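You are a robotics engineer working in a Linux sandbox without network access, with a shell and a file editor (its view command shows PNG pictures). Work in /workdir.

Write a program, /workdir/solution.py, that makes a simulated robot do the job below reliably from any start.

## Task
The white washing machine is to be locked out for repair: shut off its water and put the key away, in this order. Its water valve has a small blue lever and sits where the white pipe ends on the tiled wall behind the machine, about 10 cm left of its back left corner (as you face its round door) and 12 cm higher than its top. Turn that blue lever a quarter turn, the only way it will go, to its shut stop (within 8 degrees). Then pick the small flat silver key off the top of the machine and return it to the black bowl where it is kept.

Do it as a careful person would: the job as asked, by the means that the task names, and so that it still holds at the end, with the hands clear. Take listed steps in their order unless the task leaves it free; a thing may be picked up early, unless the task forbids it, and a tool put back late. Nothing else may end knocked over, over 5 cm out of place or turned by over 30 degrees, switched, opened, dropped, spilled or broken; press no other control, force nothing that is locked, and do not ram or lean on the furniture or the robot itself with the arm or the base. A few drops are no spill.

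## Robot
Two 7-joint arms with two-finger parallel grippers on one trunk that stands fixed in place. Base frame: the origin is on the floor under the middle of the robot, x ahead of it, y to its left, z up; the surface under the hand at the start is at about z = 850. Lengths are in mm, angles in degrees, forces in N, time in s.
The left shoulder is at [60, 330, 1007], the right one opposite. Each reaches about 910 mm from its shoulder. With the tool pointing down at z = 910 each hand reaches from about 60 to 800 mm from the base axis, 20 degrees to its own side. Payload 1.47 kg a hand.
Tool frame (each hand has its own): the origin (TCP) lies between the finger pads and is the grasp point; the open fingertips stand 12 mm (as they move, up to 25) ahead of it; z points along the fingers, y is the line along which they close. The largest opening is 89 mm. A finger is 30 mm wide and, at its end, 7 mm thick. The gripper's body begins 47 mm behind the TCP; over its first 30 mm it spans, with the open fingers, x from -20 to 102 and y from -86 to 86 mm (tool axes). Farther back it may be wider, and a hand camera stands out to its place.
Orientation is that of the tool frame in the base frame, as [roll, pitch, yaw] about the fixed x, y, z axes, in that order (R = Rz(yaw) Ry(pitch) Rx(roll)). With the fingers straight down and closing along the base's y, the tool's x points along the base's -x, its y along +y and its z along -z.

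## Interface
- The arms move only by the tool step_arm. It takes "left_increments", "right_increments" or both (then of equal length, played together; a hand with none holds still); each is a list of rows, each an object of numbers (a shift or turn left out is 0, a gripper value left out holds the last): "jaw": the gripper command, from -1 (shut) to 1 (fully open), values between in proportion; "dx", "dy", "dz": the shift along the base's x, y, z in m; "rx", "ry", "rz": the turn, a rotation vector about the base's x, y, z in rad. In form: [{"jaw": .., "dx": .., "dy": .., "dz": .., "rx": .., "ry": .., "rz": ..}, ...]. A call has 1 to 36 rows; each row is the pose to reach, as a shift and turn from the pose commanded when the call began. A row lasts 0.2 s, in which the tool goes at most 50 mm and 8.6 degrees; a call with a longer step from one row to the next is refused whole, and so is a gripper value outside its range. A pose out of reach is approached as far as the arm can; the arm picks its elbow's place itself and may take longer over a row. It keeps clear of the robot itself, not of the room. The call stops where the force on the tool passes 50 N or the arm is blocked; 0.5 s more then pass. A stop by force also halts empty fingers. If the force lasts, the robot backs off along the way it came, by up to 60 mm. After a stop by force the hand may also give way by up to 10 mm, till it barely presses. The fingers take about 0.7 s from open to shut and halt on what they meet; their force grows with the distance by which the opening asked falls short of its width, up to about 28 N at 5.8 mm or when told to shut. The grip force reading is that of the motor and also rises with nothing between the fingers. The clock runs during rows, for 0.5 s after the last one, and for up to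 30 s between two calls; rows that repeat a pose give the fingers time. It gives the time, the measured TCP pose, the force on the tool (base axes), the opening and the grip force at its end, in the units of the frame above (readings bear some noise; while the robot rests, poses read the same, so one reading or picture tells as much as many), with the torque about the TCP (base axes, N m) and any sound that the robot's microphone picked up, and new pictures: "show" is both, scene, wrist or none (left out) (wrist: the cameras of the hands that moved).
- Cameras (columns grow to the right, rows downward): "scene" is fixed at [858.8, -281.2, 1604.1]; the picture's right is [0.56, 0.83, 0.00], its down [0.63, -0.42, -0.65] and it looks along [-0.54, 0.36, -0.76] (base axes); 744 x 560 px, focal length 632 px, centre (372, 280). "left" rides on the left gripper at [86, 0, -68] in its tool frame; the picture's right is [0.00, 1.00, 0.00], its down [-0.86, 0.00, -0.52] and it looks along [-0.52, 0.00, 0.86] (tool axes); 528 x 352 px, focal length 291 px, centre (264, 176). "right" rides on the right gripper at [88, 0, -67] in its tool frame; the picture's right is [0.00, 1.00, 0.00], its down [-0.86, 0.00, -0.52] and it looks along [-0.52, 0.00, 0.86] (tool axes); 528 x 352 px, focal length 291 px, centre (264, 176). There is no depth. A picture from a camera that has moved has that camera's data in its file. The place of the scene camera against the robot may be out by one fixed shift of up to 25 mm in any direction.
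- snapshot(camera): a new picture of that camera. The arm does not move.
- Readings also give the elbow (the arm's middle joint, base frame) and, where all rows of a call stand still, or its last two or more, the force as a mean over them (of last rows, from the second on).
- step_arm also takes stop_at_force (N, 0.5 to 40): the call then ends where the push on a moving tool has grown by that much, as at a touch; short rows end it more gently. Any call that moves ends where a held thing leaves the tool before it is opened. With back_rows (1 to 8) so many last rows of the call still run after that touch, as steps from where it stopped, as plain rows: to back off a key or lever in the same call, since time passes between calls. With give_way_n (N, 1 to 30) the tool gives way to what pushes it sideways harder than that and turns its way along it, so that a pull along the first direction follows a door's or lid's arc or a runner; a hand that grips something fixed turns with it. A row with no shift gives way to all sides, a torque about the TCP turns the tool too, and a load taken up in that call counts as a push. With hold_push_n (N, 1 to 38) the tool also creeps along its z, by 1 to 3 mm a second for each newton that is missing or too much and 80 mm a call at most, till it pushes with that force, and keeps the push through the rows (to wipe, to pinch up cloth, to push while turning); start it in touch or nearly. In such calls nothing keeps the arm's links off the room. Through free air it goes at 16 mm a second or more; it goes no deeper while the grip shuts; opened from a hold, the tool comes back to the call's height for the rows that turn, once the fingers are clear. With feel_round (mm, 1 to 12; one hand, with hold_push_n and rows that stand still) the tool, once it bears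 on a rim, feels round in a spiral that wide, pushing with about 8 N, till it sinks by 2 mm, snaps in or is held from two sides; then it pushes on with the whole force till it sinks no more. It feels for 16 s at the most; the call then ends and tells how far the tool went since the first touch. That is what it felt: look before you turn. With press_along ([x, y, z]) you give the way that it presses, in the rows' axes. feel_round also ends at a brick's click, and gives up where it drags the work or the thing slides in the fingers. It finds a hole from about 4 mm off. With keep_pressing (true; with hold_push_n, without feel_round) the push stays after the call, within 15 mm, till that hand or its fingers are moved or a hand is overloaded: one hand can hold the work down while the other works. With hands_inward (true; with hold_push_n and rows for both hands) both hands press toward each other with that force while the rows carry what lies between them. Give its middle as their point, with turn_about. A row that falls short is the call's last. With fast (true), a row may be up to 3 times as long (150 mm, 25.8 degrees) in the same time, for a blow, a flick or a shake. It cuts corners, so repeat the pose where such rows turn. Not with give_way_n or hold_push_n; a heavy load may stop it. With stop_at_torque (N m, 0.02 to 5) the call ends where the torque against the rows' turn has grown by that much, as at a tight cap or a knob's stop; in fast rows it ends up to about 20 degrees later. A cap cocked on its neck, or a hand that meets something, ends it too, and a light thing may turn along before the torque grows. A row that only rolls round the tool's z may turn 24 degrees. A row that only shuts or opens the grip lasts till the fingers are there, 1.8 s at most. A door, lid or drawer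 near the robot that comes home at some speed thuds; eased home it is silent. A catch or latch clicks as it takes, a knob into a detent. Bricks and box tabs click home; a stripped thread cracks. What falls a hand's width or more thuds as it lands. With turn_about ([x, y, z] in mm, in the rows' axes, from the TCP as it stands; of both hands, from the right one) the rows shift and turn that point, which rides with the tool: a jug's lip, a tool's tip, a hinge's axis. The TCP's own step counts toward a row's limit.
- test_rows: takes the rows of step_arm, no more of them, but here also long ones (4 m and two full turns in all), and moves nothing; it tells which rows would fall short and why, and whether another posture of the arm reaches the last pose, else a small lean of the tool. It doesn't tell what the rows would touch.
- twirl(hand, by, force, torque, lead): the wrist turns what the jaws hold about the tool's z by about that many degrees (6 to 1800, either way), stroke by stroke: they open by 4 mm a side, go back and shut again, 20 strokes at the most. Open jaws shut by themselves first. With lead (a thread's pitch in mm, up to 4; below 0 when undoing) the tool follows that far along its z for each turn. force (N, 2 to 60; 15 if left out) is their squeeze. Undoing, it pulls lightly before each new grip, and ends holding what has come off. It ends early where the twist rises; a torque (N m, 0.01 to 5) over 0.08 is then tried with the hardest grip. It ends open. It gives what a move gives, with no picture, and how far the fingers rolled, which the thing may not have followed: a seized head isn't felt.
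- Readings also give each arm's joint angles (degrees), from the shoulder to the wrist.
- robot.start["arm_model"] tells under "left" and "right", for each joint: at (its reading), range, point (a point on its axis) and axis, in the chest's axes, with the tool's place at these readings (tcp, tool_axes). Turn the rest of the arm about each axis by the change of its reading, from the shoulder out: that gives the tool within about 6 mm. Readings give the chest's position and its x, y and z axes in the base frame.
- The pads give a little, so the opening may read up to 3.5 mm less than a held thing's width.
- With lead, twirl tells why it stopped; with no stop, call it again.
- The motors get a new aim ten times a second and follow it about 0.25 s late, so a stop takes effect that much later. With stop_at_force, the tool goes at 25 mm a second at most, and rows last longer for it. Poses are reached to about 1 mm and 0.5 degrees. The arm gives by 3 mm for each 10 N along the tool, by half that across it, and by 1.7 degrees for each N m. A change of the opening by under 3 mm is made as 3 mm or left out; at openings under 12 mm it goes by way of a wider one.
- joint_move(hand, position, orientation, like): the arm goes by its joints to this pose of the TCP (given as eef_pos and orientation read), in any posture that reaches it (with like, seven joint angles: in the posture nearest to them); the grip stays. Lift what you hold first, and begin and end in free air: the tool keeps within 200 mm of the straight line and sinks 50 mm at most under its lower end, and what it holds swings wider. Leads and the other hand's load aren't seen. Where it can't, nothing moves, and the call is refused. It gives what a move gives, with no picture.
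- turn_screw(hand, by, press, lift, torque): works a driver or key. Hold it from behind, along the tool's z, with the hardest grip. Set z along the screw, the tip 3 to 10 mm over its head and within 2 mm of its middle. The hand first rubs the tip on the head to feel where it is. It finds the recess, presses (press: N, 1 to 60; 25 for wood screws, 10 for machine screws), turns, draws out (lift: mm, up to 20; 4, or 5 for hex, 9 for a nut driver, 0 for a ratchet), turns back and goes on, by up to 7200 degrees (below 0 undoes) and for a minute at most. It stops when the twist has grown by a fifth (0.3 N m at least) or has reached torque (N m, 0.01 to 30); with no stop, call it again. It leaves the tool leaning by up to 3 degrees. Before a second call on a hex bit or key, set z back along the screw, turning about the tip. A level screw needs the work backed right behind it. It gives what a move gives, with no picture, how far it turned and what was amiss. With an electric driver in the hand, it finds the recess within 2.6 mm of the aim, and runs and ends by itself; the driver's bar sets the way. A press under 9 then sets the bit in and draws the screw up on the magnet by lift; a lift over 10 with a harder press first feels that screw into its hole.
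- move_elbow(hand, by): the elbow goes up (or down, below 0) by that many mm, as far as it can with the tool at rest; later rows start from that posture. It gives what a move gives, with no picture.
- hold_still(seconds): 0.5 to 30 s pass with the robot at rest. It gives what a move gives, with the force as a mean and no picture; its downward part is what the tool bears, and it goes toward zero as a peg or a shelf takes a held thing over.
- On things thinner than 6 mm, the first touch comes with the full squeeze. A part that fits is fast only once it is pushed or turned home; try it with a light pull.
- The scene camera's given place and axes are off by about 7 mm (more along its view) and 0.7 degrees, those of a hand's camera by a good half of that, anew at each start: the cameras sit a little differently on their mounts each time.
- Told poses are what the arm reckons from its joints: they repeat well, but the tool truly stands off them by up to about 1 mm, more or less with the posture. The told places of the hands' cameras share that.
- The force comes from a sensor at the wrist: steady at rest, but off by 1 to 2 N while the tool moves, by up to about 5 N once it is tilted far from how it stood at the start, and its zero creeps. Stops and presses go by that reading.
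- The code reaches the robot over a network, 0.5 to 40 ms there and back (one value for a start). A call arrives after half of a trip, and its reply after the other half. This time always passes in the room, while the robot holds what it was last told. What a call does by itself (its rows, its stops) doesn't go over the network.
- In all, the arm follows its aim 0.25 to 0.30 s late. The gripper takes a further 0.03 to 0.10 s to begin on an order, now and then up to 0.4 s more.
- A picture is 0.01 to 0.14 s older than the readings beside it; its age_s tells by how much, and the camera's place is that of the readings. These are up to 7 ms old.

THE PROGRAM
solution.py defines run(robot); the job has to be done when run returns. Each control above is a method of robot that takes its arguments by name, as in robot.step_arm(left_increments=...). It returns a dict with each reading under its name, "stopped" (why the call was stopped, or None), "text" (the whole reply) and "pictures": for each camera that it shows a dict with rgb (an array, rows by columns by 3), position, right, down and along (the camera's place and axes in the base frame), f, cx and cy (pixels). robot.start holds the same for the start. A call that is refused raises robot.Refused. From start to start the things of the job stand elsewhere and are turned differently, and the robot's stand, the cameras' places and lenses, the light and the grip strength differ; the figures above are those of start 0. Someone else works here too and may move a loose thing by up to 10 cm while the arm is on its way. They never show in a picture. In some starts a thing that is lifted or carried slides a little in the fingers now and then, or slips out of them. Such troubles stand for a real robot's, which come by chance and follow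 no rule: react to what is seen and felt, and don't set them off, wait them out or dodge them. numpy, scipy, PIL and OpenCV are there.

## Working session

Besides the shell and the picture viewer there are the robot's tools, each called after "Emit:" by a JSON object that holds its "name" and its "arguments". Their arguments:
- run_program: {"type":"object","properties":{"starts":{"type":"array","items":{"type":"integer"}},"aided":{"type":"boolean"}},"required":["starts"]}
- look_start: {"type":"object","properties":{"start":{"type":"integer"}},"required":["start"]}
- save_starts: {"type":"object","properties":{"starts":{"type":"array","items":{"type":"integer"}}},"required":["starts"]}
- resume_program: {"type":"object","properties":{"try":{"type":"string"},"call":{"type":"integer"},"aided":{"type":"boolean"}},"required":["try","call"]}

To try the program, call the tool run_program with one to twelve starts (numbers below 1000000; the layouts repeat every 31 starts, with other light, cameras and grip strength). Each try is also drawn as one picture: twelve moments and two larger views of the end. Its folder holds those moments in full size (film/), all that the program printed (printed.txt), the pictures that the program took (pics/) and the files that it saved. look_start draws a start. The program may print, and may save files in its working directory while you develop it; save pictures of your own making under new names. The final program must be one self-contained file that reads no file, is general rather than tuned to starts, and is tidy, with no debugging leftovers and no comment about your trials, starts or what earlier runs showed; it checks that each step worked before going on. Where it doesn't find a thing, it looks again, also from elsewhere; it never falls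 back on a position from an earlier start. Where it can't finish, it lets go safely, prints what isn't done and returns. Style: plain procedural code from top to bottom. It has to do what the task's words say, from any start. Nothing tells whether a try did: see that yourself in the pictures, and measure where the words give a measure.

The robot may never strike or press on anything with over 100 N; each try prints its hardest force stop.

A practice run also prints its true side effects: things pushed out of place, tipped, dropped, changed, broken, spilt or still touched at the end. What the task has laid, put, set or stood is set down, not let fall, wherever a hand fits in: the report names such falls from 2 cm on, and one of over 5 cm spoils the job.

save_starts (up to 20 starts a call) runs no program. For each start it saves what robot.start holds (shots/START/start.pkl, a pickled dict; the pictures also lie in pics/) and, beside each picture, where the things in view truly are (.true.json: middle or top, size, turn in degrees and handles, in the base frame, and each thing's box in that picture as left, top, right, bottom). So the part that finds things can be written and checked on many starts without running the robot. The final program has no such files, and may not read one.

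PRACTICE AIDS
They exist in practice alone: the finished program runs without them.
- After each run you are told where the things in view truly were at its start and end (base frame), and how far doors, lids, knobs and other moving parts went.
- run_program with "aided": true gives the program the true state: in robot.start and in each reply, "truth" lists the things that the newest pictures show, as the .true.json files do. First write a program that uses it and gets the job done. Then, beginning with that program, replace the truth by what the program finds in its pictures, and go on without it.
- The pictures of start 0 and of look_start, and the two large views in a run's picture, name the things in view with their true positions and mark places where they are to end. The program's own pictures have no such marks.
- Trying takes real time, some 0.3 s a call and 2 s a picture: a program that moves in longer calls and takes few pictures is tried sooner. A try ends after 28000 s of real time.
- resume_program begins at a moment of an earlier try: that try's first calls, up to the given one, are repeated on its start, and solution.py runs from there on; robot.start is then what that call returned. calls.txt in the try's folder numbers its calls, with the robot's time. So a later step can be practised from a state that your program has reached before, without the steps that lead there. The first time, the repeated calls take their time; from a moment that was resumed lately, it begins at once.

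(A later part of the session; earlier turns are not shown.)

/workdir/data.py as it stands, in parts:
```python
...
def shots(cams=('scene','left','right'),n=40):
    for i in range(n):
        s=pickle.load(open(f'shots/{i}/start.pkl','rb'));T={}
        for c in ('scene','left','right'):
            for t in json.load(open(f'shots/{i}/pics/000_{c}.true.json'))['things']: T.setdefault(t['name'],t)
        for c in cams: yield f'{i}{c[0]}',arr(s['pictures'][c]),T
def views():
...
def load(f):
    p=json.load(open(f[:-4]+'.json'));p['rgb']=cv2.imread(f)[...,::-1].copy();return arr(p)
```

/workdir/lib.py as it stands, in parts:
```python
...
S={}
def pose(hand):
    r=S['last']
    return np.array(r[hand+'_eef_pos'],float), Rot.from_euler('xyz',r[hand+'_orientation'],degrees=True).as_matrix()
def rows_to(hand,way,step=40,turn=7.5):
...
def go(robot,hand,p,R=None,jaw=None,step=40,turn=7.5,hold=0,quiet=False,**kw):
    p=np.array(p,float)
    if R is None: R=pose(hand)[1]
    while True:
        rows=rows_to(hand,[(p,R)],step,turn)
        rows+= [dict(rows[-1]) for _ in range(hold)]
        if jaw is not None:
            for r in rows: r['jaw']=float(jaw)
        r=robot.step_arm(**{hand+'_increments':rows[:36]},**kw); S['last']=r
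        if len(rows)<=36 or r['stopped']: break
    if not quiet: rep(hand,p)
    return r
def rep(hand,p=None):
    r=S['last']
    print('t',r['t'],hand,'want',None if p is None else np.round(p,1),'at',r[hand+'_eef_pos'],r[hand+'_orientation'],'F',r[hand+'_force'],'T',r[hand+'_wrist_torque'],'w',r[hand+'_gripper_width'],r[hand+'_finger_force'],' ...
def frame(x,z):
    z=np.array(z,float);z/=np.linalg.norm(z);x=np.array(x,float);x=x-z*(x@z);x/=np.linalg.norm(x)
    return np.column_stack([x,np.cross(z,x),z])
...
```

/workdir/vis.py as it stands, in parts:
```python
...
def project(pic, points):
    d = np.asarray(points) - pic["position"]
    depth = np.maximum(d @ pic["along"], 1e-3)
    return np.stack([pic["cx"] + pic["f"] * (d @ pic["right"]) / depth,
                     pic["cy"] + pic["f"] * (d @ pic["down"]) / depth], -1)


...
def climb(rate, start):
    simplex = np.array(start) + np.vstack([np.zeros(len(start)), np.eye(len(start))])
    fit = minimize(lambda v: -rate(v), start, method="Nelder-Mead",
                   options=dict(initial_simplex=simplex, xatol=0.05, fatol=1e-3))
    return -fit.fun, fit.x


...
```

View /workdir/pics/v.png

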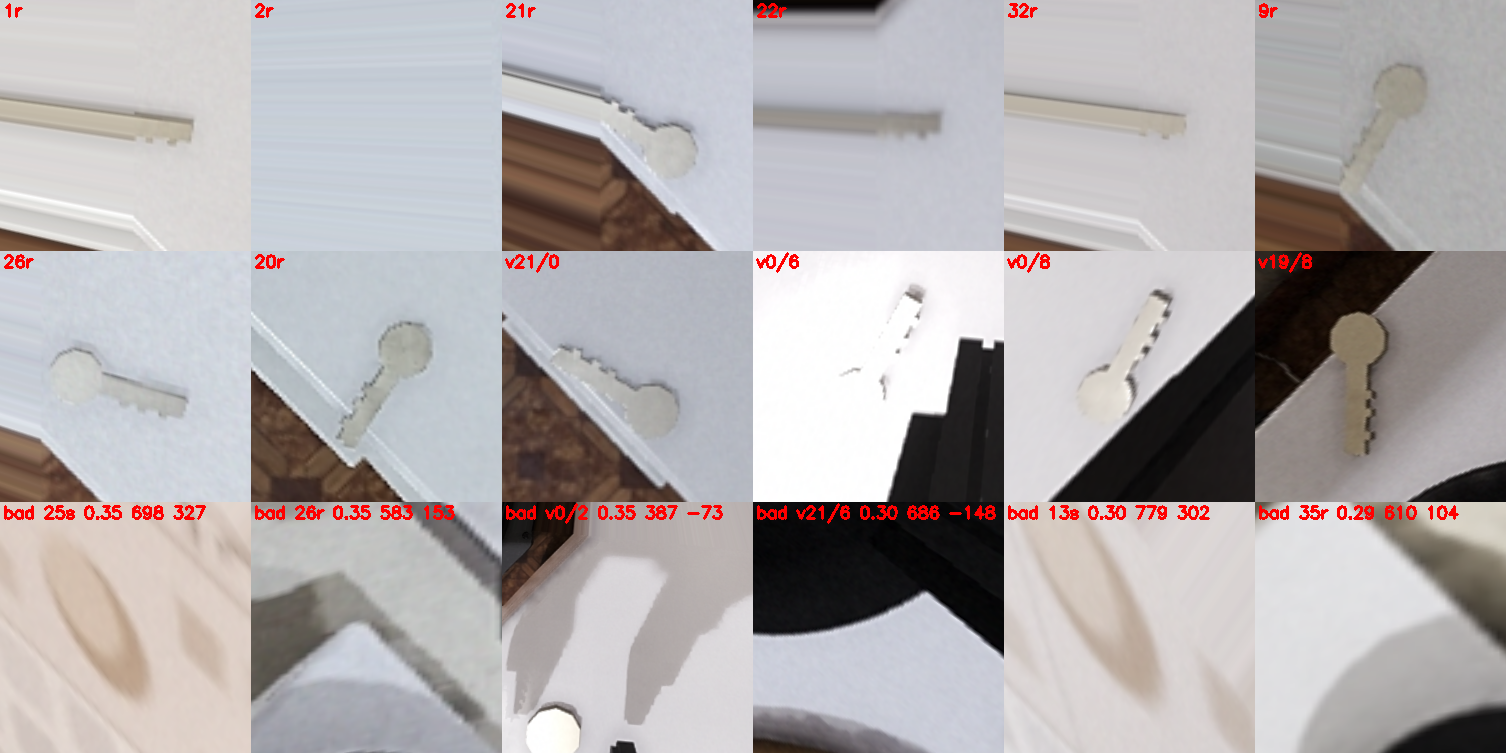

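```bash
cd /workdir && cp solution.py exp_old.py && cat > solution.py <<'E'
"""Shut the washing machine's water valve, then return the key to its bowl.

The left hand pushes the blue lever round with one finger. The right hand
pinches the flat key by its blade and sets it down in the bowl.
Lengths are in mm, angles in degrees, forces in N, places in the base frame.
"""
import itertools

import cv2
import numpy as np
from scipy.ndimage import map_coordinates, maximum_filter
from scipy.optimize import least_squares, minimize
from scipy.spatial.transform import Rotation

UP = np.array([0.0, 0.0, 1.0])
TOP = 850.0

# The robot.
RIGHT_SHOULDER = np.array([60.0, -330.0, 1007.0])
RIGHT_REST = RIGHT_SHOULDER + [280.0, 100.0, 150.0]
WORK_MIDDLE, WORK_REACH = np.array([430.0, -100.0, TOP]), 400.0
FULL_OPENING = 89.0
TIPS_AHEAD = 25.0
FINGER_HALF = 15.0
LOOK_HEIGHT = 100.0

# The valve: the lever's middle lies LEVER_MIDDLE from its pivot.
LEVER_Z = TOP + 120.0
LEVER_SIZE = np.array([74.6, 13.0, 4.4])
LEVER_MIDDLE, LEVER_BACK = 31.0, 7.0
WALL_BEHIND = 38.0
PUSH_RADIUS, PUSH_LEAN = 56.0, 27.0

# The key, measured along it from its middle, and the bowl.
KEY_THICK, HEAD_AT, HEAD_RADIUS = 2.4, -17.5, 10.4
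BLADE_END, BLADE_WIDTH = 28.0, 8.0
GRIP_AT, GRIP_OPENING = 13.0, 22.0
BOWL_RADIUS, BOWL_HEIGHT, BOWL_FLOOR = 74.0, 56.0, 7.0

now = {}


class Failed(Exception):
    """A step cannot be finished."""


# ---------------------------------------------------------------- geometry

def heading(yaw):
    return np.array([np.cos(np.radians(yaw)), np.sin(np.radians(yaw)), 0.0])


def yaw_of(vector):
    return np.degrees(np.arctan2(vector[1], vector[0]))


def wrap(angle):
    return (angle + 180.0) % 360.0 - 180.0


def apart(a, b):
    return np.linalg.norm((a - b)[:2])


def tool_axes(x, z=-UP):
    z = z / np.linalg.norm(z)
    x = x - z * (x @ z)
    x = x / np.linalg.norm(x)
    return np.column_stack([x, np.cross(z, x), z])


# ------------------------------------------------------------------ motion

def pose(hand):
    axes = Rotation.from_euler("xyz", now[hand + "_orientation"], degrees=True).as_matrix()
    return np.array(now[hand + "_eef_pos"], float), axes


def row(shift=(0.0, 0.0, 0.0), turn=(0.0, 0.0, 0.0), opening=None):
    values = dict(zip(("dx", "dy", "dz", "rx", "ry", "rz"), np.r_[np.divide(shift, 1000.0), turn].tolist()))
    if opening is not None:
        values["jaw"] = 2.0 * opening / FULL_OPENING - 1.0
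    return values


def play(robot, hand, rows, **options):
    """Run the rows; return why they were stopped, or None."""
    now.update(robot.step_arm(**{hand + "_increments": rows}, **options))
    print(f"  {now['t']:.0f} {hand[0]}", *now[hand + "_eef_pos"], "F", *now[hand + "_force"], "w", now[hand + "_gripper_width"], now[hand + "_finger_force"], (now["stopped"] or "")[:40], file=LOG, flush=True)  # DEBUG
    return now["stopped"]


def move(robot, hand, way, opening=None, pace=40.0, **options):
    """Go straight from pose to pose of the way, at most pace mm a row."""
    poses = [pose(hand)]
    for end, end_axes in way:
        start, start_axes = poses[-1]
        turn = Rotation.from_matrix(end_axes @ start_axes.T).as_rotvec()
        count = int(max(np.linalg.norm(end - start) / pace, np.degrees(np.linalg.norm(turn)) / 7.5)) + 1
        for part in np.arange(1, count + 1) / count:
            poses.append((start + part * (end - start), Rotation.from_rotvec(part * turn).as_matrix() @ start_axes))
    for first in range(1, len(poses), 36):
        start, start_axes = pose(hand)
        rows = [row(at - start, Rotation.from_matrix(axes @ start_axes.T).as_rotvec(), opening)
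                for at, axes in poses[first:first + 36]]
        if play(robot, hand, rows, **options):
            break
    return now["stopped"]


def travel(robot, hand, way, opening=None, pace=40.0):
    """A move through free air, which has to arrive."""
    stopped = move(robot, hand, way, opening, pace)
    if stopped or np.linalg.norm(pose(hand)[0] - way[-1][0]) > 10.0:
        raise Failed(f"the {hand} hand did not get to {np.round(way[-1][0])}: {stopped or 'out of reach'}")


def creep(robot, hand, shift, pace, force):
    """Go slowly by this shift until the push has grown by force; tell whether it has."""
    count = min(36, int(np.linalg.norm(shift) / pace) + 1)
    return bool(play(robot, hand, [row(shift * (k + 1) / count) for k in range(count)], stop_at_force=force))


def set_opening(robot, opening):
    play(robot, "right", [row(opening=opening)] * 2)


def mid_yaw(at):
    """The right hand's yaw at which its last joint stands in the middle of its range."""
    return yaw_of(at - RIGHT_SHOULDER)


def right_yaw():
    at, axes = pose("right")
    return mid_yaw(at) + wrap(yaw_of(axes[:, 0]) - mid_yaw(at))


def upright_way(end, yaw):
    """A way for the right hand, pointing down, that turns within its last joint's range."""
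    start, start_yaw = pose("right")[0], right_yaw()
    count = int(abs(yaw - start_yaw) / 120.0) + 1
    return [(start + part * (end - start), tool_axes(heading(start_yaw + part * (yaw - start_yaw))))
            for part in np.arange(1, count + 1) / count]


def rise(robot, z):
    """Take the right hand straight up to this height, unless it is higher."""
    at, axes = pose("right")
    if at[2] < z - 5.0:
        travel(robot, "right", [(at + (z - at[2]) * UP, axes)], pace=25.0)


def rest_right(robot):
    rise(robot, TOP + LOOK_HEIGHT)
    travel(robot, "right", upright_way(RIGHT_REST, np.clip(right_yaw(), -90.0, 150.0)))


# ---------------------------------------------------------------- pictures

def picture(robot, camera):
    return robot.snapshot(camera=camera)["pictures"][camera]


def remounted(pic, error):
    """The picture's data with its camera shifted (mm) and turned (degrees) in its own axes."""
    axes = np.column_stack([pic["right"], pic["down"], pic["along"]])
    right, down, along = (axes @ Rotation.from_rotvec(np.radians(error[3:])).as_matrix()).T
    return dict(pic, position=pic["position"] + axes @ error[:3], right=right, down=down, along=along)


def project(pic, points):
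    offset = points - pic["position"]
    depth = np.maximum(offset @ pic["along"], 1e-3)
    return np.stack([pic["cx"] + pic["f"] * (offset @ pic["right"]) / depth,
                     pic["cy"] + pic["f"] * (offset @ pic["down"]) / depth], -1)


def on_level(pic, pixels, z):
    p = (pixels - [pic["cx"], pic["cy"]]) / pic["f"]
    rays = pic["along"] + p[:, :1] * pic["right"] + p[:, 1:] * pic["down"]
    return pic["position"] + rays * (z - pic["position"][2]) / np.minimum(rays[:, 2:], -1e-3)


def plan_view(pic, z, middle, half, step):
    """The picture laid onto the level z, which part of that it covers, and the first pixel's place as x + iy."""
    steps = np.arange(-half, half + step / 2, step)
    x, y = np.meshgrid(middle[0] + steps, middle[1] + steps)
    height, width = pic["rgb"].shape[:2]
    pixels = np.clip(project(pic, np.dstack([x, y, np.full_like(x, z)])) - 0.5, -2, 2 * width).astype(np.float32)
    seen = ((pixels > 1) & (pixels < [width - 2, height - 2])).all(2)
    image = cv2.remap(pic["rgb"].astype(np.float32), pixels, None, cv2.INTER_LINEAR, borderMode=cv2.BORDER_REPLICATE)
    return image, seen, x[0, 0] + 1j * y[0, 0]


def sample(array, points, corner, step):
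    at = (points - corner) / step
    return map_coordinates(array, [at.imag, at.real], order=1, mode="nearest")


def ring_scores(edges, radius):
    """How well each pixel is the middle of a circle; edges are complex, at twice their normal's angle."""
    steps = np.arange(-int(radius) - 3, int(radius) + 4)
    grid = steps[None, :] + 1j * steps[:, None]
    ring = np.exp(-(np.abs(grid) - radius) ** 2 + 2j * np.angle(grid))
    ring /= np.abs(ring).sum()
    return (cv2.filter2D(edges.real, -1, ring.real, borderType=cv2.BORDER_CONSTANT)
            + cv2.filter2D(edges.imag, -1, ring.imag, borderType=cv2.BORDER_CONSTANT))


def peaks(scores, allowed, count, corner, step):
    rows, columns = np.nonzero((scores == maximum_filter(scores, 5)) & (scores > 0.1) & allowed)
    best = np.argsort(-scores[rows, columns])[:count]
    return corner + step * (columns[best] + 1j * rows[best])


def best_fit(rate, starts):
    """The highest rating that is reached from any of the starts, and where."""
    fits = [minimize(lambda v: -rate(v), start, method="Nelder-Mead",
                     options=dict(initial_simplex=start + np.eye(4, 3, -1), xatol=0.05, fatol=1e-3))
            for start in np.array(starts, float)]
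    return max(((-fit.fun, fit.x) for fit in fits), key=lambda fit: fit[0], default=(0.0, None))


# ----------------------------------------------------- finding key and bowl

def find_key(pic, near, reach):
    """The key's middle and its blade's yaw, on the level of near. It may look darker or brighter than its ground."""
    image, seen, corner = plan_view(pic, near[2] + KEY_THICK, near, reach + 30.0, 1.0)
    if seen.sum() < 2000:
        return None
    gy, gx = np.gradient(cv2.GaussianBlur(np.log(image + 40.0), (0, 0), 0.7), axis=(0, 1))
    power = (gx * gx + gy * gy).sum(2)
    grain = max(20.0 * np.percentile(power[seen], 15), 0.015 ** 2)
    edges = ((gx + 1j * gy) ** 2).sum(2) / (power + grain) * seen
    clutter = np.abs(edges) + ~seen

    head = np.exp(1j * np.radians(np.linspace(35.0, 325.0, 26)))
    side, across = np.linspace(-5.0, BLADE_END - 1.5, 16), 0.5j * BLADE_WIDTH
    outline = np.r_[HEAD_AT + HEAD_RADIUS * head, side + across, side - across,
                    BLADE_END + across * np.linspace(-0.6, 0.6, 4)]
    normals = np.r_[head, np.full(16, 1j), np.full(16, -1j), np.ones(4)]
    plain = np.r_[HEAD_AT + 5.0 * head[::2], np.linspace(HEAD_AT, BLADE_END - 5.0, 12), (outline + 7.0 * normals)[::2]]

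    def rate(middle, yaw):
        middle, turn = np.asarray(middle)[..., None], np.exp(1j * np.radians(yaw))[..., None]
        match = (sample(edges, middle + turn * outline, corner, 1.0) * np.conj(turn * normals) ** 2).real
        weaker_part = np.minimum(match[..., :len(head)].mean(-1), match[..., len(head):].mean(-1))
        return (weaker_part + match.mean(-1)) / 2 - 0.7 * sample(clutter, middle + turn * plain, corner, 1.0).mean(-1)

    bright = cv2.blur(image.mean(2), (11, 11)) > 0.25 * np.percentile(pic["rgb"], 95)
    heads = peaks(ring_scores(edges, HEAD_RADIUS) - 0.3 * cv2.blur(clutter, (11, 11)), bright, 80, corner, 1.0)
    if len(heads) == 0:
        return None
    yaws = np.arange(0.0, 360.0, 3.0)
    middles = heads[:, None] - HEAD_AT * np.exp(1j * np.radians(yaws))
    scores = rate(middles, yaws[None, :])
    likely = [(i, scores[i].argmax()) for i in np.argsort(-scores.max(1))[:4]]
    score, v = best_fit(lambda v: rate(v[0] + 1j * v[1], v[2]),
                        [(middles[i, j].real, middles[i, j].imag, yaws[j]) for i, j in likely])
    print(f"key? {score:.2f}", v.round(1), near[2], file=LOG, flush=True)  # DEBUG
    return dict(at=np.array([v[0], v[1], near[2]]), yaw=v[2], score=score) if score > 0.37 else None


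def find_bowl(pic, near, reach):
    """The middle of the bowl's rim: a circle that is dark inside."""
    image, seen, corner = plan_view(pic, TOP + BOWL_HEIGHT, near, reach + BOWL_RADIUS + 10.0, 2.0)
    grey = image.mean(2)
    gy, gx = np.gradient(cv2.GaussianBlur(np.log(grey + 20.0), (0, 0), 0.8))
    slopes = (gx + 1j * gy) / np.sqrt(gx * gx + gy * gy + 0.06 ** 2) * seen
    dark = cv2.blur((grey < 0.42 * np.percentile(pic["rgb"], 95)).astype(np.float32), (45, 45)) > 0.6
    ring = np.exp(1j * np.radians(np.arange(0.0, 360.0, 4.0)))

    def rate(v):
        outward = sample(slopes, v[0] + 1j * v[1] + v[2] * ring, corner, 2.0) * np.conj(ring)
        return (np.maximum(outward.real, 0.0) - np.abs(outward.imag)).mean() - ((v[2] - BOWL_RADIUS) / 20.0) ** 2

    scores = ring_scores(slopes ** 2 / np.maximum(np.abs(slopes), 1e-6), BOWL_RADIUS / 2.0)
    score, v = best_fit(rate, [(c.real, c.imag, BOWL_RADIUS) for c in peaks(scores, dark, 8, corner, 2.0)])
    print(f"bowl? {score:.2f}", None if v is None else v.round(1), file=LOG, flush=True)  # DEBUG
    return dict(at=np.array([v[0], v[1], TOP + BOWL_HEIGHT]), score=score) if score > 0.4 else None


# -------------------------------------------------------- finding the lever

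def blue_outline(pic):
    """The outline in pixels of the largest blue patch, if it lies whole in the picture."""
    rgb = pic["rgb"].astype(np.float32)
    blueness = rgb[..., 2] - (rgb[..., 0] + rgb[..., 1]) / 2
    blue = (blueness > 22) & (rgb[..., 2] > 1.5 * rgb[..., 0])
    count, labels, stats, _ = cv2.connectedComponentsWithStats(blue.astype(np.uint8))
    if count < 2 or stats[1:, cv2.CC_STAT_AREA].max() < 60:
        return None
    patch = labels == 1 + stats[1:, cv2.CC_STAT_AREA].argmax()
    if patch[[0, -1]].any() or patch[:, [0, -1]].any():
        return None
    fine = cv2.resize(blueness * cv2.dilate(patch.astype(np.uint8), np.ones((5, 5))), None, fx=4, fy=4)
    inside = (fine > np.median(blueness[patch]) / 2).astype(np.uint8)
    contours = cv2.findContours(inside, cv2.RETR_EXTERNAL, cv2.CHAIN_APPROX_NONE)[0]
    return (max(contours, key=len)[:, 0] + 0.5) / 4


def spot_lever(pic):
    """The lever's pivot and yaw from one picture. The pivot is the end that sits on the brass valve."""
    outline = blue_outline(pic)
    if outline is None:
        return None
    points = on_level(pic, outline, LEVER_Z)
    middle = points.mean(0)
    along = np.linalg.svd(points - middle, full_matrices=False)[2][0]
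    if not 0.8 < np.ptp(points @ along) / LEVER_SIZE[0] < 1.3:
        return None
    brass = []
    for sign in (1, -1):
        image = plan_view(pic, LEVER_Z - 12.0, middle - sign * LEVER_MIDDLE * along, 22.0, 1.0)[0]
        red, green, blue = image.transpose(2, 0, 1)
        brass.append(np.mean((red > 1.9 * blue + 10) & (green > 0.58 * red)))
    if max(brass) < 0.03:
        return None
    along = along if brass[0] > brass[1] else -along
    return middle - LEVER_MIDDLE * along, yaw_of(along)


def lever_misfit(pic, outline, pivot, yaw):
    """By how many pixels a lever placed like this overlaps the outline, in each of 36 directions."""
    along = heading(yaw)
    corners = np.array(list(itertools.product((-0.5, 0.5), repeat=3))) * LEVER_SIZE
    corners = pivot + LEVER_MIDDLE * along + corners @ np.array([along, np.cross(UP, along), UP])
    directions = np.array([heading(a)[:2] for a in range(0, 360, 10)]).T
    return (project(pic, corners) @ directions).max(0) - (outline @ directions).max(0)


def valve_at(pivot, yaw):
    """The open lever lies along the wall; it can only swing out of it, to the robot's side."""
    along = heading(yaw)
    out = np.cross(along, UP)
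    return dict(pivot=pivot, along=along, out=out if out @ pivot < 0 else -out)


def search_lever(robot):
    at, axes = pose("left")
    pics = [robot.start["pictures"][camera] for camera in ("scene", "left", "right")]
    for turn in (0.0, 35.0, -35.0, 70.0, None):
        for pic in pics:
            found = spot_lever(pic)
            if found:
                return valve_at(*found)
        if turn is not None:
            travel(robot, "left", [(at + 40.0 * UP, tool_axes(heading(yaw_of(axes[:, 0]) + turn)))])
            pics = [picture(robot, "scene"), picture(robot, "left")]
    raise Failed("the blue lever was not found")


def pushing_axes(valve):
    """The left hand leans out from the wall, so that only a fingertip goes behind the lever."""
    lean = np.radians(PUSH_LEAN)
    return tool_axes(valve["along"], -np.cos(lean) * UP - np.sin(lean) * valve["out"])


def measure_lever(robot, valve):
    """Fit the lever, and the error of the left camera's mount, to pictures from three sides."""
    for extra in (0.0, 25.0, 50.0):
        pivot, along, out = valve["pivot"] + extra * UP, valve["along"], valve["out"]
        views = []
        for at, axes in ((pivot + 130 * out + 30 * along + 110 * UP, tool_axes(out)),
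                         (pivot + 110 * out + 60 * along + 120 * UP, tool_axes(out + along)),
                         (pivot + 90 * out + 60 * along + 100 * UP, pushing_axes(valve))):
            travel(robot, "left", [(at, axes)], FULL_OPENING)
            pic = picture(robot, "left")
            found = spot_lever(pic)
            if found:
                views.append((pic, blue_outline(pic)))
                valve = valve_at(*found)
        if len(views) < 2:
            continue

        def misfit(v):
            pixels = [lever_misfit(remounted(pic, v[4:]), outline, v[:3], v[3]) for pic, outline in views]
            return np.r_[np.concatenate(pixels), (v[2] - LEVER_Z) / 2.0, v[4:7] / 4.0, v[7:] / 0.4]

        fit = least_squares(misfit, np.r_[valve["pivot"], yaw_of(valve["along"]), np.zeros(6)], loss="soft_l1")
        print("lever", len(views), fit.x.round(1), "rms %.2f" % np.std(fit.fun))  # DEBUG
        if np.std(fit.fun) < 1.5:
            return valve_at(fit.x[:3], fit.x[3]), fit.x[4:]
    raise Failed("the blue lever could not be measured")


def lever_turn(robot, valve, camera_error):
    """How far the lever has swung out, seen from where the left hand is or else from higher up."""
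    for _ in range(3):
        pic = remounted(picture(robot, "left"), camera_error)
        outline = blue_outline(pic)
        if outline is not None:
            middle = on_level(pic, outline, valve["pivot"][2]).mean(0)
            fit = least_squares(lambda v: lever_misfit(pic, outline, valve["pivot"] + [v[0], v[1], 0.0], v[2]),
                                [0.0, 0.0, yaw_of(middle - valve["pivot"])], loss="soft_l1")
            print("turn?", fit.x.round(1), "rms %.2f" % np.std(fit.fun))  # DEBUG
            if np.std(fit.fun) < 2.0:
                lever = heading(fit.x[2])
                return np.degrees(np.arctan2(lever @ valve["out"], lever @ valve["along"]))
        at, axes = pose("left")
        travel(robot, "left", [(at - 25.0 * axes[:, 2], axes)])
    raise Failed("the blue lever could not be checked")


# ------------------------------------------------------- shutting the valve

def pushing_place(valve, turn, gap):
    """The TCP's place at which the finger's corner is gap behind the lever, when that has swung by turn."""
    axes = pushing_axes(valve)
    corner = -FINGER_HALF * axes[:, 0] - np.sign(axes[:, 1] @ valve["out"]) * FULL_OPENING / 2 * axes[:, 1]
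    cos, sin = np.cos(np.radians(turn)), np.sin(np.radians(turn))
    lever, behind = cos * valve["along"] + sin * valve["out"], sin * valve["along"] - cos * valve["out"]
    return valve["pivot"] + PUSH_RADIUS * lever + (LEVER_BACK + gap) * behind + 1.0 * UP - corner


def push_lever(robot, valve, turn):
    """Reach behind the lever, sweep it round, feel for its stop and draw back."""
    axes = pushing_axes(valve)
    behind = pushing_place(valve, turn, 8.0)
    travel(robot, "left", [(behind - 50.0 * axes[:, 2], axes)], FULL_OPENING, pace=25.0)
    if not move(robot, "left", [(behind, axes)], pace=5.0, stop_at_force=5.0):
        sweep = [(pushing_place(valve, a, 0.0), axes) for a in np.linspace(turn, max(turn, 84.0), 25)]
        if not move(robot, "left", sweep, pace=4.0):
            creep(robot, "left", -16.0 * valve["along"], 0.45, 6.0)
        play(robot, "left", [row(k * 3.0 * valve["along"]) for k in range(1, 6)])
    travel(robot, "left", [(pose("left")[0] - 70.0 * axes[:, 2], axes)], pace=20.0)


def shut_valve(robot):
    rest_right(robot)
    valve, camera_error = measure_lever(robot, search_lever(robot))
    turn = 0.0
    for _ in range(4):
        push_lever(robot, valve, np.clip(turn, 0.0, 90.0))
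        turn = lever_turn(robot, valve, camera_error)
        if turn > 85.0:
            break
    clear = valve["pivot"] + 170.0 * valve["out"] + 180.0 * UP
    travel(robot, "left", [(clear, tool_axes(valve["out"] + valve["along"])),
                           (clear - 190.0 * valve["along"], tool_axes(valve["out"]))])
    if turn < 82.0:
        raise Failed(f"the lever went only {turn:.0f} of 90 degrees")
    print(f"The water is shut off: the lever has turned by {turn:.0f} degrees.")
    return valve


# ------------------------------------------- looking down with the right hand

def has_room(valve, at, yaw):
    """Whether the right hand can stand here at this yaw, with its camera off the wall and the shut lever."""
    camera = at + 80.0 * heading(yaw) - valve["pivot"]
    out = camera @ valve["out"]
    from_lever = np.hypot(camera @ valve["along"], max(out - LEVER_SIZE[0], 0.0))
    return abs(yaw - mid_yaw(at)) < 155.0 and min(out + WALL_BEHIND, from_lever) > 60.0


def free_yaw(valve, at, wanted):
    """The yaw nearest to the wanted one at which the right hand has room."""
    yaws = [wanted + change for change in sorted(range(-300, 301, 10), key=abs) if has_room(valve, at, wanted + change)]
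    if not yaws:
        raise Failed("the right hand has no room by the wall")
    return yaws[0]


def look_down(robot, room, at, yaw):
    """A picture from above this place, with the camera's place corrected."""
    rise(robot, TOP + LOOK_HEIGHT)
    travel(robot, "right", upright_way(at + LOOK_HEIGHT * UP, free_yaw(room["valve"], at, yaw)), GRIP_OPENING)
    return corrected_picture(robot, room)


def corrected_picture(robot, room):
    pic = picture(robot, "right")
    return dict(pic, position=pic["position"] + pose("right")[1] @ room["camera_shift"])


def search(robot, room, find, z):
    """Look for a thing on the level z: with the scene camera, then from above several places."""
    middle = np.array([WORK_MIDDLE[0], WORK_MIDDLE[1], z])
    rest_right(robot)
    found = find(picture(robot, "scene"), middle, WORK_REACH)
    valve = room["valve"]
    for out, along, turn in ((330, 250, 0), (200, 220, 90), (200, 400, -90), (430, 200, -90), (400, 400, 90)):
        if found:
            break
        at = valve["pivot"] + out * valve["out"] + along * valve["along"]
        at[2] = TOP + 120.0
        found = find(look_down(robot, room, at, mid_yaw(at) + turn), middle, WORK_REACH)
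    return found


def look_closely(robot, room, find, at):
    """Find a thing again from straight above, from other sides if it does not show."""
    found = None
    for turn in (None, 90.0, -90.0, 0.0):
        for _ in range(3):
            yaw = right_yaw() if turn is None else mid_yaw(at) + turn
            found = find(look_down(robot, room, at, yaw), at, 130.0)
            if not found:
                break
            shift, at = apart(found["at"], at), found["at"]
            if shift < 20.0:
                return found
    return found


def locate_bowl(robot, room):
    """Bring room["bowl"] up to date."""
    for _ in range(3):
        found = room["bowl"] is not None and look_closely(robot, room, find_bowl, room["bowl"])
        if found:
            room["bowl"] = found["at"]
            return
        found = search(robot, room, find_bowl, TOP + BOWL_HEIGHT)
        room["bowl"] = found["at"] if found else None
    raise Failed("the black bowl was not found")


def calibrate(robot, room):
    """The bowl seems to stand elsewhere as the hand turns above it, which tells how far the camera is off."""
    for _ in range(3):
        locate_bowl(robot, room)
        terms, places = [], []
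        side = 1.0 if right_yaw() > mid_yaw(room["bowl"]) else -1.0
        for turn in (100.0, 0.0, -100.0):
            pic = look_down(robot, room, room["bowl"], mid_yaw(room["bowl"]) + side * turn)
            found = find_bowl(pic, room["bowl"], 60.0)
            if found:
                terms.append(np.c_[np.eye(2), -pose("right")[1][:2, :2]])
                places.append(found["at"][:2])
        if len(places) == 3:
            answer = np.linalg.lstsq(np.vstack(terms), np.concatenate(places), rcond=None)[0]
            print("calib", answer.round(1), "res %.1f" % np.abs(np.vstack(terms) @ answer - np.concatenate(places)).max())  # DEBUG
            if np.abs(np.vstack(terms) @ answer - np.concatenate(places)).max() < 2.0:
                room["bowl"] = np.r_[answer[:2], TOP + BOWL_HEIGHT]
                room["camera_shift"] = room["camera_shift"] + np.r_[answer[2:], 0.0]
                return
    raise Failed("the black bowl could not be measured")


def key_in_bowl(robot, room):
    locate_bowl(robot, room)
    floor = room["bowl"] - (BOWL_HEIGHT - BOWL_FLOOR) * UP
    for turn in (None, 90.0, -90.0):
        pic = look_down(robot, room, room["bowl"], right_yaw() if turn is None else mid_yaw(floor) + turn)
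        key = find_key(pic, floor, 45.0)
        if key and apart(key["at"], floor) < 45.0:
            return True
    return False


# -------------------------------------------------------- putting the key away

def grip_place(key):
    return key["at"] + GRIP_AT * heading(key["yaw"])


def grip_yaw(room, key):
    """The hand lies along the key, whichever way round has room and turns it least."""
    at = grip_place(key)
    yaws = [wrap(key["yaw"]) + half_turns * 180.0 for half_turns in range(-2, 3)]
    yaws = [yaw for yaw in yaws if has_room(room["valve"], at, yaw)]
    if not yaws:
        raise Failed("the key lies too near the wall")
    return min(yaws, key=lambda yaw: abs(yaw - mid_yaw(at)))


def aim_at_key(robot, room, key):
    """Hover over the key, lined up with it, until the picture agrees; None if the key has gone."""
    for _ in range(4):
        pic = look_down(robot, room, grip_place(key), grip_yaw(room, key))
        seen = find_key(pic, key["at"], 130.0)
        if not seen:
            seen = look_closely(robot, room, find_key, key["at"])
        if not seen or (apart(seen["at"], key["at"]) < 6.0 and abs(wrap(seen["yaw"] - key["yaw"])) < 6.0):
            return seen
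        key = seen
    return None


def holding():
    return now["right_finger_force"] > 0.6


def pinch_key(robot, room, key):
    """Press the fingertips on the top astride the blade, close lightly and lift; tell whether the key came along.

    A hard squeeze would shoot the thin key out, so the jaws close afresh until the squeeze is a light one.
    """
    at, yaw = grip_place(key) + TIPS_AHEAD * UP, grip_yaw(room, key)
    axes = tool_axes(heading(yaw))
    travel(robot, "right", upright_way(at + (LOOK_HEIGHT - TIPS_AHEAD) * UP, yaw), GRIP_OPENING)
    if move(robot, "right", [(at + 8.0 * UP, axes)], pace=5.0, stop_at_force=4.0):
        return False
    move(robot, "right", [(at + 5.0 * UP, axes)])
    if not creep(robot, "right", -16.0 * UP, 1.0, 2.5):
        return False
    play(robot, "right", [row(-4.0 * UP)] * 2)
    pressed = pose("right")[0][2]
    for opening in (15.0, 12.0, 8.6):
        set_opening(robot, opening)
    log = []  # DEBUG
    for _ in range(8):
        if pose("right")[0][2] > pressed + 1.0:
            break
        set_opening(robot, 12.5)
        set_opening(robot, BLADE_WIDTH - 0.8)
        log.append(f"{now['right_gripper_width']}/{now['right_finger_force']}")  # DEBUG
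        if 1.8 < now["right_finger_force"] < 6.5:
            break
    rode = pose("right")[0][2] - pressed  # DEBUG
    if now["right_finger_force"] > 6.5:
        set_opening(robot, 12.5)
    play(robot, "right", [row(k * 4.0 * UP) for k in range(1, 5)])
    print("pinch", key["at"][:2].round(1), "%.0f/%.0f s%.2f z%.1f" % (wrap(key["yaw"]), yaw, key["score"], pressed), *log, "rode %.1f" % rode, "->", now["right_finger_force"])  # DEBUG
    return holding()


def carry_key(robot, room, key):
    """Carry the key low over the rim and set it down on the bowl's floor; tell whether it stayed in the fingers."""
    at, axes = pose("right")
    blade_ahead = np.sign(axes[:, 0] @ heading(key["yaw"]))
    yaw = free_yaw(room["valve"], room["bowl"], right_yaw())
    over_rim = TOP + BOWL_HEIGHT + TIPS_AHEAD + 9.0

    def above_bowl(z):
        return np.r_[room["bowl"][:2], z] + 8.0 * blade_ahead * heading(yaw)

    inward = (room["bowl"] - at) * [1.0, 1.0, 0.0] / apart(room["bowl"], at)
    low = at + inward * np.clip(apart(room["bowl"], at) - BOWL_RADIUS - 160.0, 0.0, 50.0)
    if move(robot, "right", [(low, axes), (np.r_[low[:2], over_rim], axes)], pace=15.0) or not holding():
        return False
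    for _ in range(4):
        if move(robot, "right", upright_way(above_bowl(over_rim), yaw), pace=25.0) or not holding():
            return False
        found = (find_bowl(corrected_picture(robot, room), room["bowl"], 130.0)
                 or find_bowl(picture(robot, "scene"), WORK_MIDDLE, WORK_REACH))
        if found:
            shift, room["bowl"] = apart(found["at"], room["bowl"]), found["at"]
            yaw = free_yaw(room["valve"], room["bowl"], yaw)
            if shift < 10.0:
                break
    else:
        raise Failed("the black bowl was lost from sight")
    if move(robot, "right", upright_way(above_bowl(TOP + BOWL_FLOOR + TIPS_AHEAD + 7.0), yaw), pace=12.0):
        return False
    creep(robot, "right", -16.0 * UP, 1.0, 2.5)
    set_opening(robot, BLADE_WIDTH + 8.0)
    return True


def let_go(robot):
    """If the right hand still holds the key, lower it onto whatever is below and open."""
    if holding():
        creep(robot, "right", -(pose("right")[0][2] - TIPS_AHEAD - TOP + 5.0) * UP, 2.0, 2.5)
        set_opening(robot, BLADE_WIDTH + 8.0)
    rise(robot, TOP + LOOK_HEIGHT)


def put_key_away(robot, valve):
    room = dict(valve=valve, bowl=None, camera_shift=np.zeros(3))
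    key = search(robot, room, find_key, TOP)
    calibrate(robot, room)
    for _ in range(14):
        key = key and look_closely(robot, room, find_key, key["at"])
        key = key and aim_at_key(robot, room, key)
        if key and not pinch_key(robot, room, key):
            let_go(robot)
            continue
        if key and not carry_key(robot, room, key):
            print("The key slipped on the way.")
            let_go(robot)
        if key_in_bowl(robot, room):
            print("The key lies in the bowl.")
            return
        key = search(robot, room, find_key, TOP)
    raise Failed("the key could not be picked up" if key else "the key was not found")


def run(robot):
    global LOG; LOG = open("log.txt", "w")  # DEBUG
    now.update(robot.start)
    left_to_do = "the water is not shut off and the key is not put away"
    try:
        valve = shut_valve(robot)
        left_to_do = "the key is not put away"
        put_key_away(robot, valve)
    except (Failed, robot.Refused) as trouble:
        print(f"Not done: {left_to_do} ({trouble}).")
    try:
        let_go(robot)
        rest_right(robot)
    except (Failed, robot.Refused) as trouble:
        print(f"The right hand could not be withdrawn ({trouble}).")
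E
cat > tl.py <<'E'
import numpy as np,data,solution as S,sys
S.LOG=open('/dev/null','w')
out=[]
for name,p,T in data.shots():
    f=S.spot_lever(p);P=np.array(T['washer water lever']['pivot'])
    out.append('%-4s'%name+('   none' if not f else '%4.0f %4.0f %5.1f'%(*(f[0]-P)[:2],S.wrap(f[1]+45))))
for i in range(0,len(out),6): print('  '.join('%-21s'%o for o in out[i:i+6]))
s=__import__('pickle').load(open('shots/0/start.pkl','rb'));print({k:type(v) for k,v in s['pictures']['left'].items()})
E
python3 tl.py
```

```text
0s    -1   -5  -0.2    0l    -1   -4   1.2    0r     none            1s    21   13  -0.9    1l    -1   -0   1.7    1r     none          
2s    -2   14  -0.7    2l    -3   -2   1.3    2r     none            3s     7   -6  -0.5    3l    -8   -2   2.6    3r   -11   -5   1.4  
4s    -4    3  -0.4    4l    -2    0   1.2    4r     none            5s   -10    8  -1.0    5l     3    0   1.0    5r    -3   -1  -0.2  
6s    15    3  -0.6    6l     2   -4   1.0    6r     none            7s   -18   17  -1.4    7l     7   -0   2.1    7r     none          
8s    14   -3   0.2    8l     5    5   1.3    8r     none            9s    21   27  -1.5    9l     3    2   1.3    9r     none          
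10s    1  -16   0.4    10l    6    0   1.2    10r    none            11s  -17   21  -0.3    11l   -1   -2   1.6    11r    none          
12s   -2   13  -0.5    12l    9    5   1.6    12r    none            13s    2   23  -1.0    13l   -4   -4   1.3    13r    none          
14s   -4   -1  -0.8    14l    3    0   1.4    14r    none            15s   19    6  -3.0    15l   11   -0   1.4    15r    none          
16s   16   -1  -1.2    16l   -1    3   0.6    16r    none            17s   13   -6  -1.1    17l   -5   -4   1.2    17r    none          
18s  -12  -19   0.7    18l   -3    0   1.3    18r    none            19s   15    0  -0.4    19l    5   -3   2.0    19r    8   10   3.2  
20s    1  -13  -2.3    20l   -5    3   2.2    20r    none            21s   15  -11  -0.7    21l   -2   -1   2.0    21r    none          
22s  -19   22  -0.7    22l    6    1   1.5    22r    none            23s    4  -16  -1.0    23l   -1   -1   1.1    23r    none          
24s  -18   11  -0.7    24l   -2   -0   1.4    24r    none            25s   -3  -17  -0.2    25l   -3    2   0.9    25r    none          
26s   13   13  -1.9    26l    1    1   1.3    26r    none            27s  -11   24  -3.0    27l   -2   -6   1.3    27r    none          
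28s    1   -2  -0.9    28l    0   -2   1.4    28r    none            29s   -2  -18  -0.1    29l    9    0   1.0    29r    none          
30s    0    6  -0.4    30l    4    3   1.2    30r    none            31s    2    0  -4.4    31l   -0   -4   0.7    31r    0   -1   0.2  
32s  -10   32  -2.4    32l    2    2   1.4    32r    none            33s  -14   11  -1.2    33l   -5    2   1.7    33r    none          
34s    8   14  -0.9    34l   -1    5   1.8    34r    none            35s    4  -11  -0.5    35l   -1    2   1.9    35r    5    9   1.2  
36s   21   15  -4.0    36l    0    2   2.3    36r    none            37s   -2   21  -0.1    37l   -0   -7   1.5    37r    none          
38s  -14   -2  -0.6    38l   -3   -7   1.1    38r    none            39s   -4   20  -0.5    39l    2   -0   1.2    39r    none          
{'position': <class 'numpy.ndarray'>, 'right': <class 'numpy.ndarray'>, 'down': <class 'numpy.ndarray'>, 'along': <class 'numpy.ndarray'>, 'f': <class 'float'>, 'cx': <class 'float'>, 'cy': <class 'float'>, 'age_s': <class 'float'>, 'rgb': <class 'numpy.ndarray'>}
```

Emit:
{"name": "run_program", "arguments": {"starts": [0,19]}}

```text
start 0: the program ran to its end; ended at 94 s after 64 calls; force stops 0; side effects: none; picture: runs/013_start0/film.png
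truly, at the start (base frame, mm): washer water lever middle [542.0, 229.0, 970.0], turned to 90.0 degrees (shut 0.0, open 90.0); door key middle [356.0, -141.0, 851.0], turned -95.0 degrees; black bowl middle [612.0, -25.0, 878.0], turned -45.0 degrees
truly, at the end (base frame, mm): washer water lever middle [498.0, 229.0, 970.0], turned to 1.7 degrees (shut 0.0, open 90.0); door key middle [610.0, -21.0, 858.0], turned -95.0 degrees; black bowl middle [612.0, -25.0, 878.0], turned -45.0 degrees; washing machine soap drawer middle [363.0, -216.0, 770.0], slid to 0.0 (shut 0.0, open 200.0); washing machine program dial middle [426.0, -408.0, 776.0], turned to 0.0 degrees (shut 0.0, open 315.0); round wooden board middle [625.0, -350.0, 858.0], turned -15.0 degrees
truly, parts that move: washer water lever turns from 0 (shut) to 90 (open) degrees: 90 at the start, 1.7 to 90 on the way, 1.7 at the end; washing machine program dial turns from 0 (shut) to 315 (open) degrees: 0 at the start, 0 to 0 on the way, 0 at the end; washing machine soap drawer slides from 0 (shut) to 200 (open) mm: 0 at the start, 0 to 0 on the way, 0 at the end
lever 3 [ 5.192e+02  2.510e+02  9.707e+02 -4.550e+01  3.100e+00 -1.600e+00
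 -5.900e+00 -1.000e-01 -0.000e+00  1.000e-01] rms 0.44
turn? [  -0.8   -0.8 -132.5] rms 0.31
The water is shut off: the lever has turned by 87 degrees.
calib [ 6.115e+02 -2.280e+01 -8.500e+00 -4.000e-01] res 0.4
pinch [ 355.8 -139. ] -95/85 s0.39 z875.0 8.0/1.1 8.0/0.0 8.0/0.1 8.0/0.0 8.0/4.3 rode 0.3 -> 4.4
The key lies in the bowl.

start 19: the program ran to its end; ended at 86 s after 60 calls; force stops 0; side effects: none; picture: runs/013_start19/film.png
truly, at the start (base frame, mm): washer water lever middle [542.0, 229.0, 970.0], turned to 90.0 degrees (shut 0.0, open 90.0); door key middle [535.0, 75.0, 851.0], turned -128.0 degrees; black bowl middle [612.0, -25.0, 878.0], turned -45.0 degrees; washing machine soap drawer middle [363.0, -216.0, 770.0], slid to 0.0 (shut 0.0, open 200.0)
truly, at the end (base frame, mm): washer water lever middle [498.0, 229.0, 970.0], turned to 0.0 degrees (shut 0.0, open 90.0); door key middle [610.0, -21.0, 858.0], turned -127.0 degrees; black bowl middle [612.0, -25.0, 878.0], turned -45.0 degrees; washing machine program dial middle [426.0, -408.0, 776.0], turned to 0.0 degrees (shut 0.0, open 315.0); round wooden board middle [624.0, -350.0, 858.0], turned -15.0 degrees
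truly, parts that move: washer water lever turns from 0 (shut) to 90 (open) degrees: 90 at the start, -0 to 90 on the way, 0 at the end; washing machine soap drawer slides from 0 (shut) to 200 (open) mm: 0 at the start, 0 to 0 on the way, 0 at the end; washing machine program dial turns from 0 (shut) to 315 (open) degrees: 0 at the start, 0 to 0 on the way, 0 at the end
lever 3 [ 5.199e+02  2.513e+02  9.720e+02 -4.470e+01  2.000e+00  2.000e-01
  4.400e+00  0.000e+00  1.000e-01 -2.000e-01] rms 0.51
turn? [  -1.2   -1.9 -134.1] rms 0.38
The water is shut off: the lever has turned by 89 degrees.
calib [610.5 -23.5   6.    1.2] res 1.2
pinch [534.2  77.4] -127/53 s0.48 z875.3 8.1/1.2 8.1/0.2 8.1/0.1 8.1/4.5 rode -0.1 -> 3.7
The key lies in the bowl.
```

```bash
cd /workdir && cat runs/013_start0/log.txt; sed -n 1,16p runs/013_start19/log.txt
```

```text
  2 r 339.8 -230.4 1157.1 F 0.1 0.3 0.2 w 89.0 0.0 
  4 l 449.1 133.9 1079.8 F -0.1 0.2 -0.2 w 89.0 0.0 
  5 l 482.9 125.7 1090.3 F 0.0 -0.1 0.3 w 89.0 0.1 
  7 l 497.7 140.2 1069.6 F 0.3 0.1 -0.1 w 89.0 0.2 
  9 l 534.8 167.8 996.0 F 0.3 0.2 0.3 w 89.0 0.0 
  11 l 551.4 182.9 951.9 F 0.3 0.3 -0.1 w 89.0 0.0 
  17 l 478.7 161.5 954.6 F 22.7 -5.2 -1.2 w 89.0 0.7 
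  24 l 467.6 167.4 954.4 F 3.2 -0.9 -0.5 w 89.0 0.1 stopped in row 33 (left hand): the force
  26 l 477.8 157.0 954.7 F 0.2 0.2 0.3 w 89.0 0.1 
  27 l 454.3 134.6 1017.2 F 0.4 0.3 0.2 w 89.0 0.1 
  31 l 265.6 267.8 1150.5 F 0.0 0.3 0.4 w 89.0 0.1 
  32 r 339.8 -229.8 1157.0 F 0.1 0.2 -0.1 w 89.0 0.0 
key? 0.56 [ 359.2 -152.   264.9] 850.0
  32 r 339.8 -229.8 1157.0 F 0.1 0.1 -0.1 w 89.0 0.0 
bowl? 0.96 [615.6 -31.9  74.2]
  36 r 616.1 -32.3 1007.2 F 0.3 0.2 -0.1 w 22.1 0.1 
bowl? 0.76 [605.2 -19.4  72.9]
  38 r 604.8 -19.0 1005.0 F 0.2 0.3 -0.1 w 22.1 0.1 
bowl? 0.80 [606.5 -16.5  74.9]
  41 r 605.7 -19.7 1005.8 F 0.2 0.2 0.0 w 22.1 0.1 
bowl? 0.83 [619.5 -18.6  74.1]
  45 r 605.1 -20.1 1006.0 F 0.1 0.4 -0.2 w 22.1 0.1 
bowl? 0.76 [613.6 -30.8  72.2]
  47 r 358.5 -151.6 949.7 F 0.2 0.2 -0.2 w 22.1 0.1 
key? 0.71 [ 357.7 -139.   264.5] 850.0
  52 r 356.7 -151.2 950.5 F 0.0 0.2 -0.3 w 22.1 0.1 
key? 0.20 [ 355.7 -139.9  265.5] 850.0
  53 r 358.0 -139.3 950.4 F 0.1 0.0 0.0 w 22.1 0.0 
key? 0.39 [ 355.8 -139.   264.6] 850.0
  54 r 354.1 -151.9 949.4 F -0.3 -0.2 0.1 w 22.1 0.1 
  57 r 354.7 -152.2 883.1 F -0.1 0.1 -0.2 w 22.1 0.0 
  58 r 355.1 -152.3 880.2 F 0.0 0.0 0.0 w 22.1 0.1 
  60 r 355.4 -151.7 875.3 F 0.1 -0.2 -0.1 w 22.1 0.1 stopped in row 7 (right hand): the force
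  61 r 355.8 -151.8 875.0 F -2.0 -3.2 9.2 w 22.4 0.5 
  63 r 356.1 -151.6 874.9 F -0.3 -1.3 8.9 w 15.4 0.1 
  64 r 356.0 -151.5 874.8 F 0.4 -1.8 8.8 w 12.2 0.1 
  65 r 355.5 -151.4 874.8 F -0.9 -2.0 9.6 w 8.0 5.4 
  67 r 355.2 -151.5 875.3 F -0.3 0.2 0.5 w 12.8 0.0 
  68 r 355.2 -151.5 875.2 F 0.0 0.0 -0.2 w 8.0 1.1 
  69 r 355.3 -151.5 875.3 F 0.0 0.1 -0.2 w 12.2 0.1 
  70 r 355.3 -151.5 875.3 F 0.0 0.0 -0.1 w 8.0 0.0 
  71 r 355.3 -151.5 875.3 F -0.1 0.0 -0.2 w 12.2 0.1 
  72 r 355.3 -151.5 875.3 F -0.1 0.1 -0.1 w 8.0 0.1 
  74 r 355.3 -151.5 875.3 F 0.0 0.1 -0.2 w 12.2 0.0 
  75 r 355.3 -151.5 875.3 F -0.1 0.0 -0.1 w 8.0 0.0 
  76 r 355.3 -151.5 875.3 F 0.0 0.1 0.0 w 12.2 0.0 
  77 r 355.3 -151.5 875.3 F 0.1 0.0 0.0 w 8.0 4.3 
  78 r 355.3 -151.7 887.3 F 0.0 0.0 -0.4 w 8.0 4.4 
  80 r 399.7 -129.5 940.0 F 0.2 -0.1 0.3 w 8.0 4.0 
  83 r 611.1 -31.3 940.3 F 0.0 0.1 -0.4 w 8.0 4.5 
bowl? 0.74 [609.5 -25.4  73.2]
  85 r 608.0 -32.8 887.9 F 0.1 0.2 -0.1 w 8.0 4.1 
  87 r 608.6 -32.3 881.7 F 0.3 0.0 0.6 w 8.0 4.0 stopped in row 11 (right hand): the forc
  88 r 608.5 -32.3 881.7 F 0.3 0.0 0.2 w 15.7 0.0 
  90 r 608.9 -33.0 950.3 F 0.2 0.2 -0.4 w 15.7 0.1 
  91 r 608.9 -25.6 1005.6 F 0.1 -0.3 -0.3 w 21.8 0.1 
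bowl? 0.83 [611.3 -23.5  73.3]
  91 r 611.8 -23.6 1006.0 F -0.1 -0.2 0.0 w 21.8 0.1 
key? 0.71 [609.4 -21.6 264.7] 857.0
  94 r 339.2 -229.5 1157.1 F -0.1 -0.3 0.3 w 21.8 0.1 
  2 r 339.4 -230.5 1156.4 F -0.1 0.3 0.1 w 88.7 0.1 
  4 l 464.0 138.5 1079.8 F -0.2 0.3 0.2 w 88.7 0.1 
  6 l 498.9 131.7 1090.0 F -0.1 0.0 0.0 w 88.7 0.1 
  8 l 512.2 145.4 1070.8 F -0.2 0.1 0.3 w 88.7 0.2 
  9 l 536.8 167.5 997.0 F -0.3 0.3 0.3 w 88.7 0.1 
  12 l 553.0 184.1 953.1 F -0.4 0.3 0.1 w 88.7 0.1 
  18 l 478.0 161.6 955.0 F 14.1 -3.1 -0.7 w 88.7 0.0 
  24 l 467.6 167.7 954.9 F 0.7 0.0 -0.1 w 88.7 0.1 stopped in row 32 (left hand): the force
  26 l 478.5 157.6 955.1 F -0.4 0.4 0.0 w 88.7 0.0 
  27 l 455.3 134.6 1017.9 F -0.4 0.4 -0.3 w 88.7 0.0 
  31 l 265.5 265.0 1151.4 F -0.3 0.3 0.0 w 88.7 0.0 
  32 r 339.6 -230.0 1156.7 F -0.4 0.0 -0.2 w 88.7 0.1 
key? 0.75 [549.8  76.3 231.7] 850.0
  33 r 340.3 -230.7 1157.9 F 0.2 -0.3 0.4 w 88.7 0.0 
bowl? 0.96 [625.6 -23.   74.1]
  36 r 625.1 -22.8 1004.4 F -0.4 -0.1 0.0 w 21.5 0.1 
```

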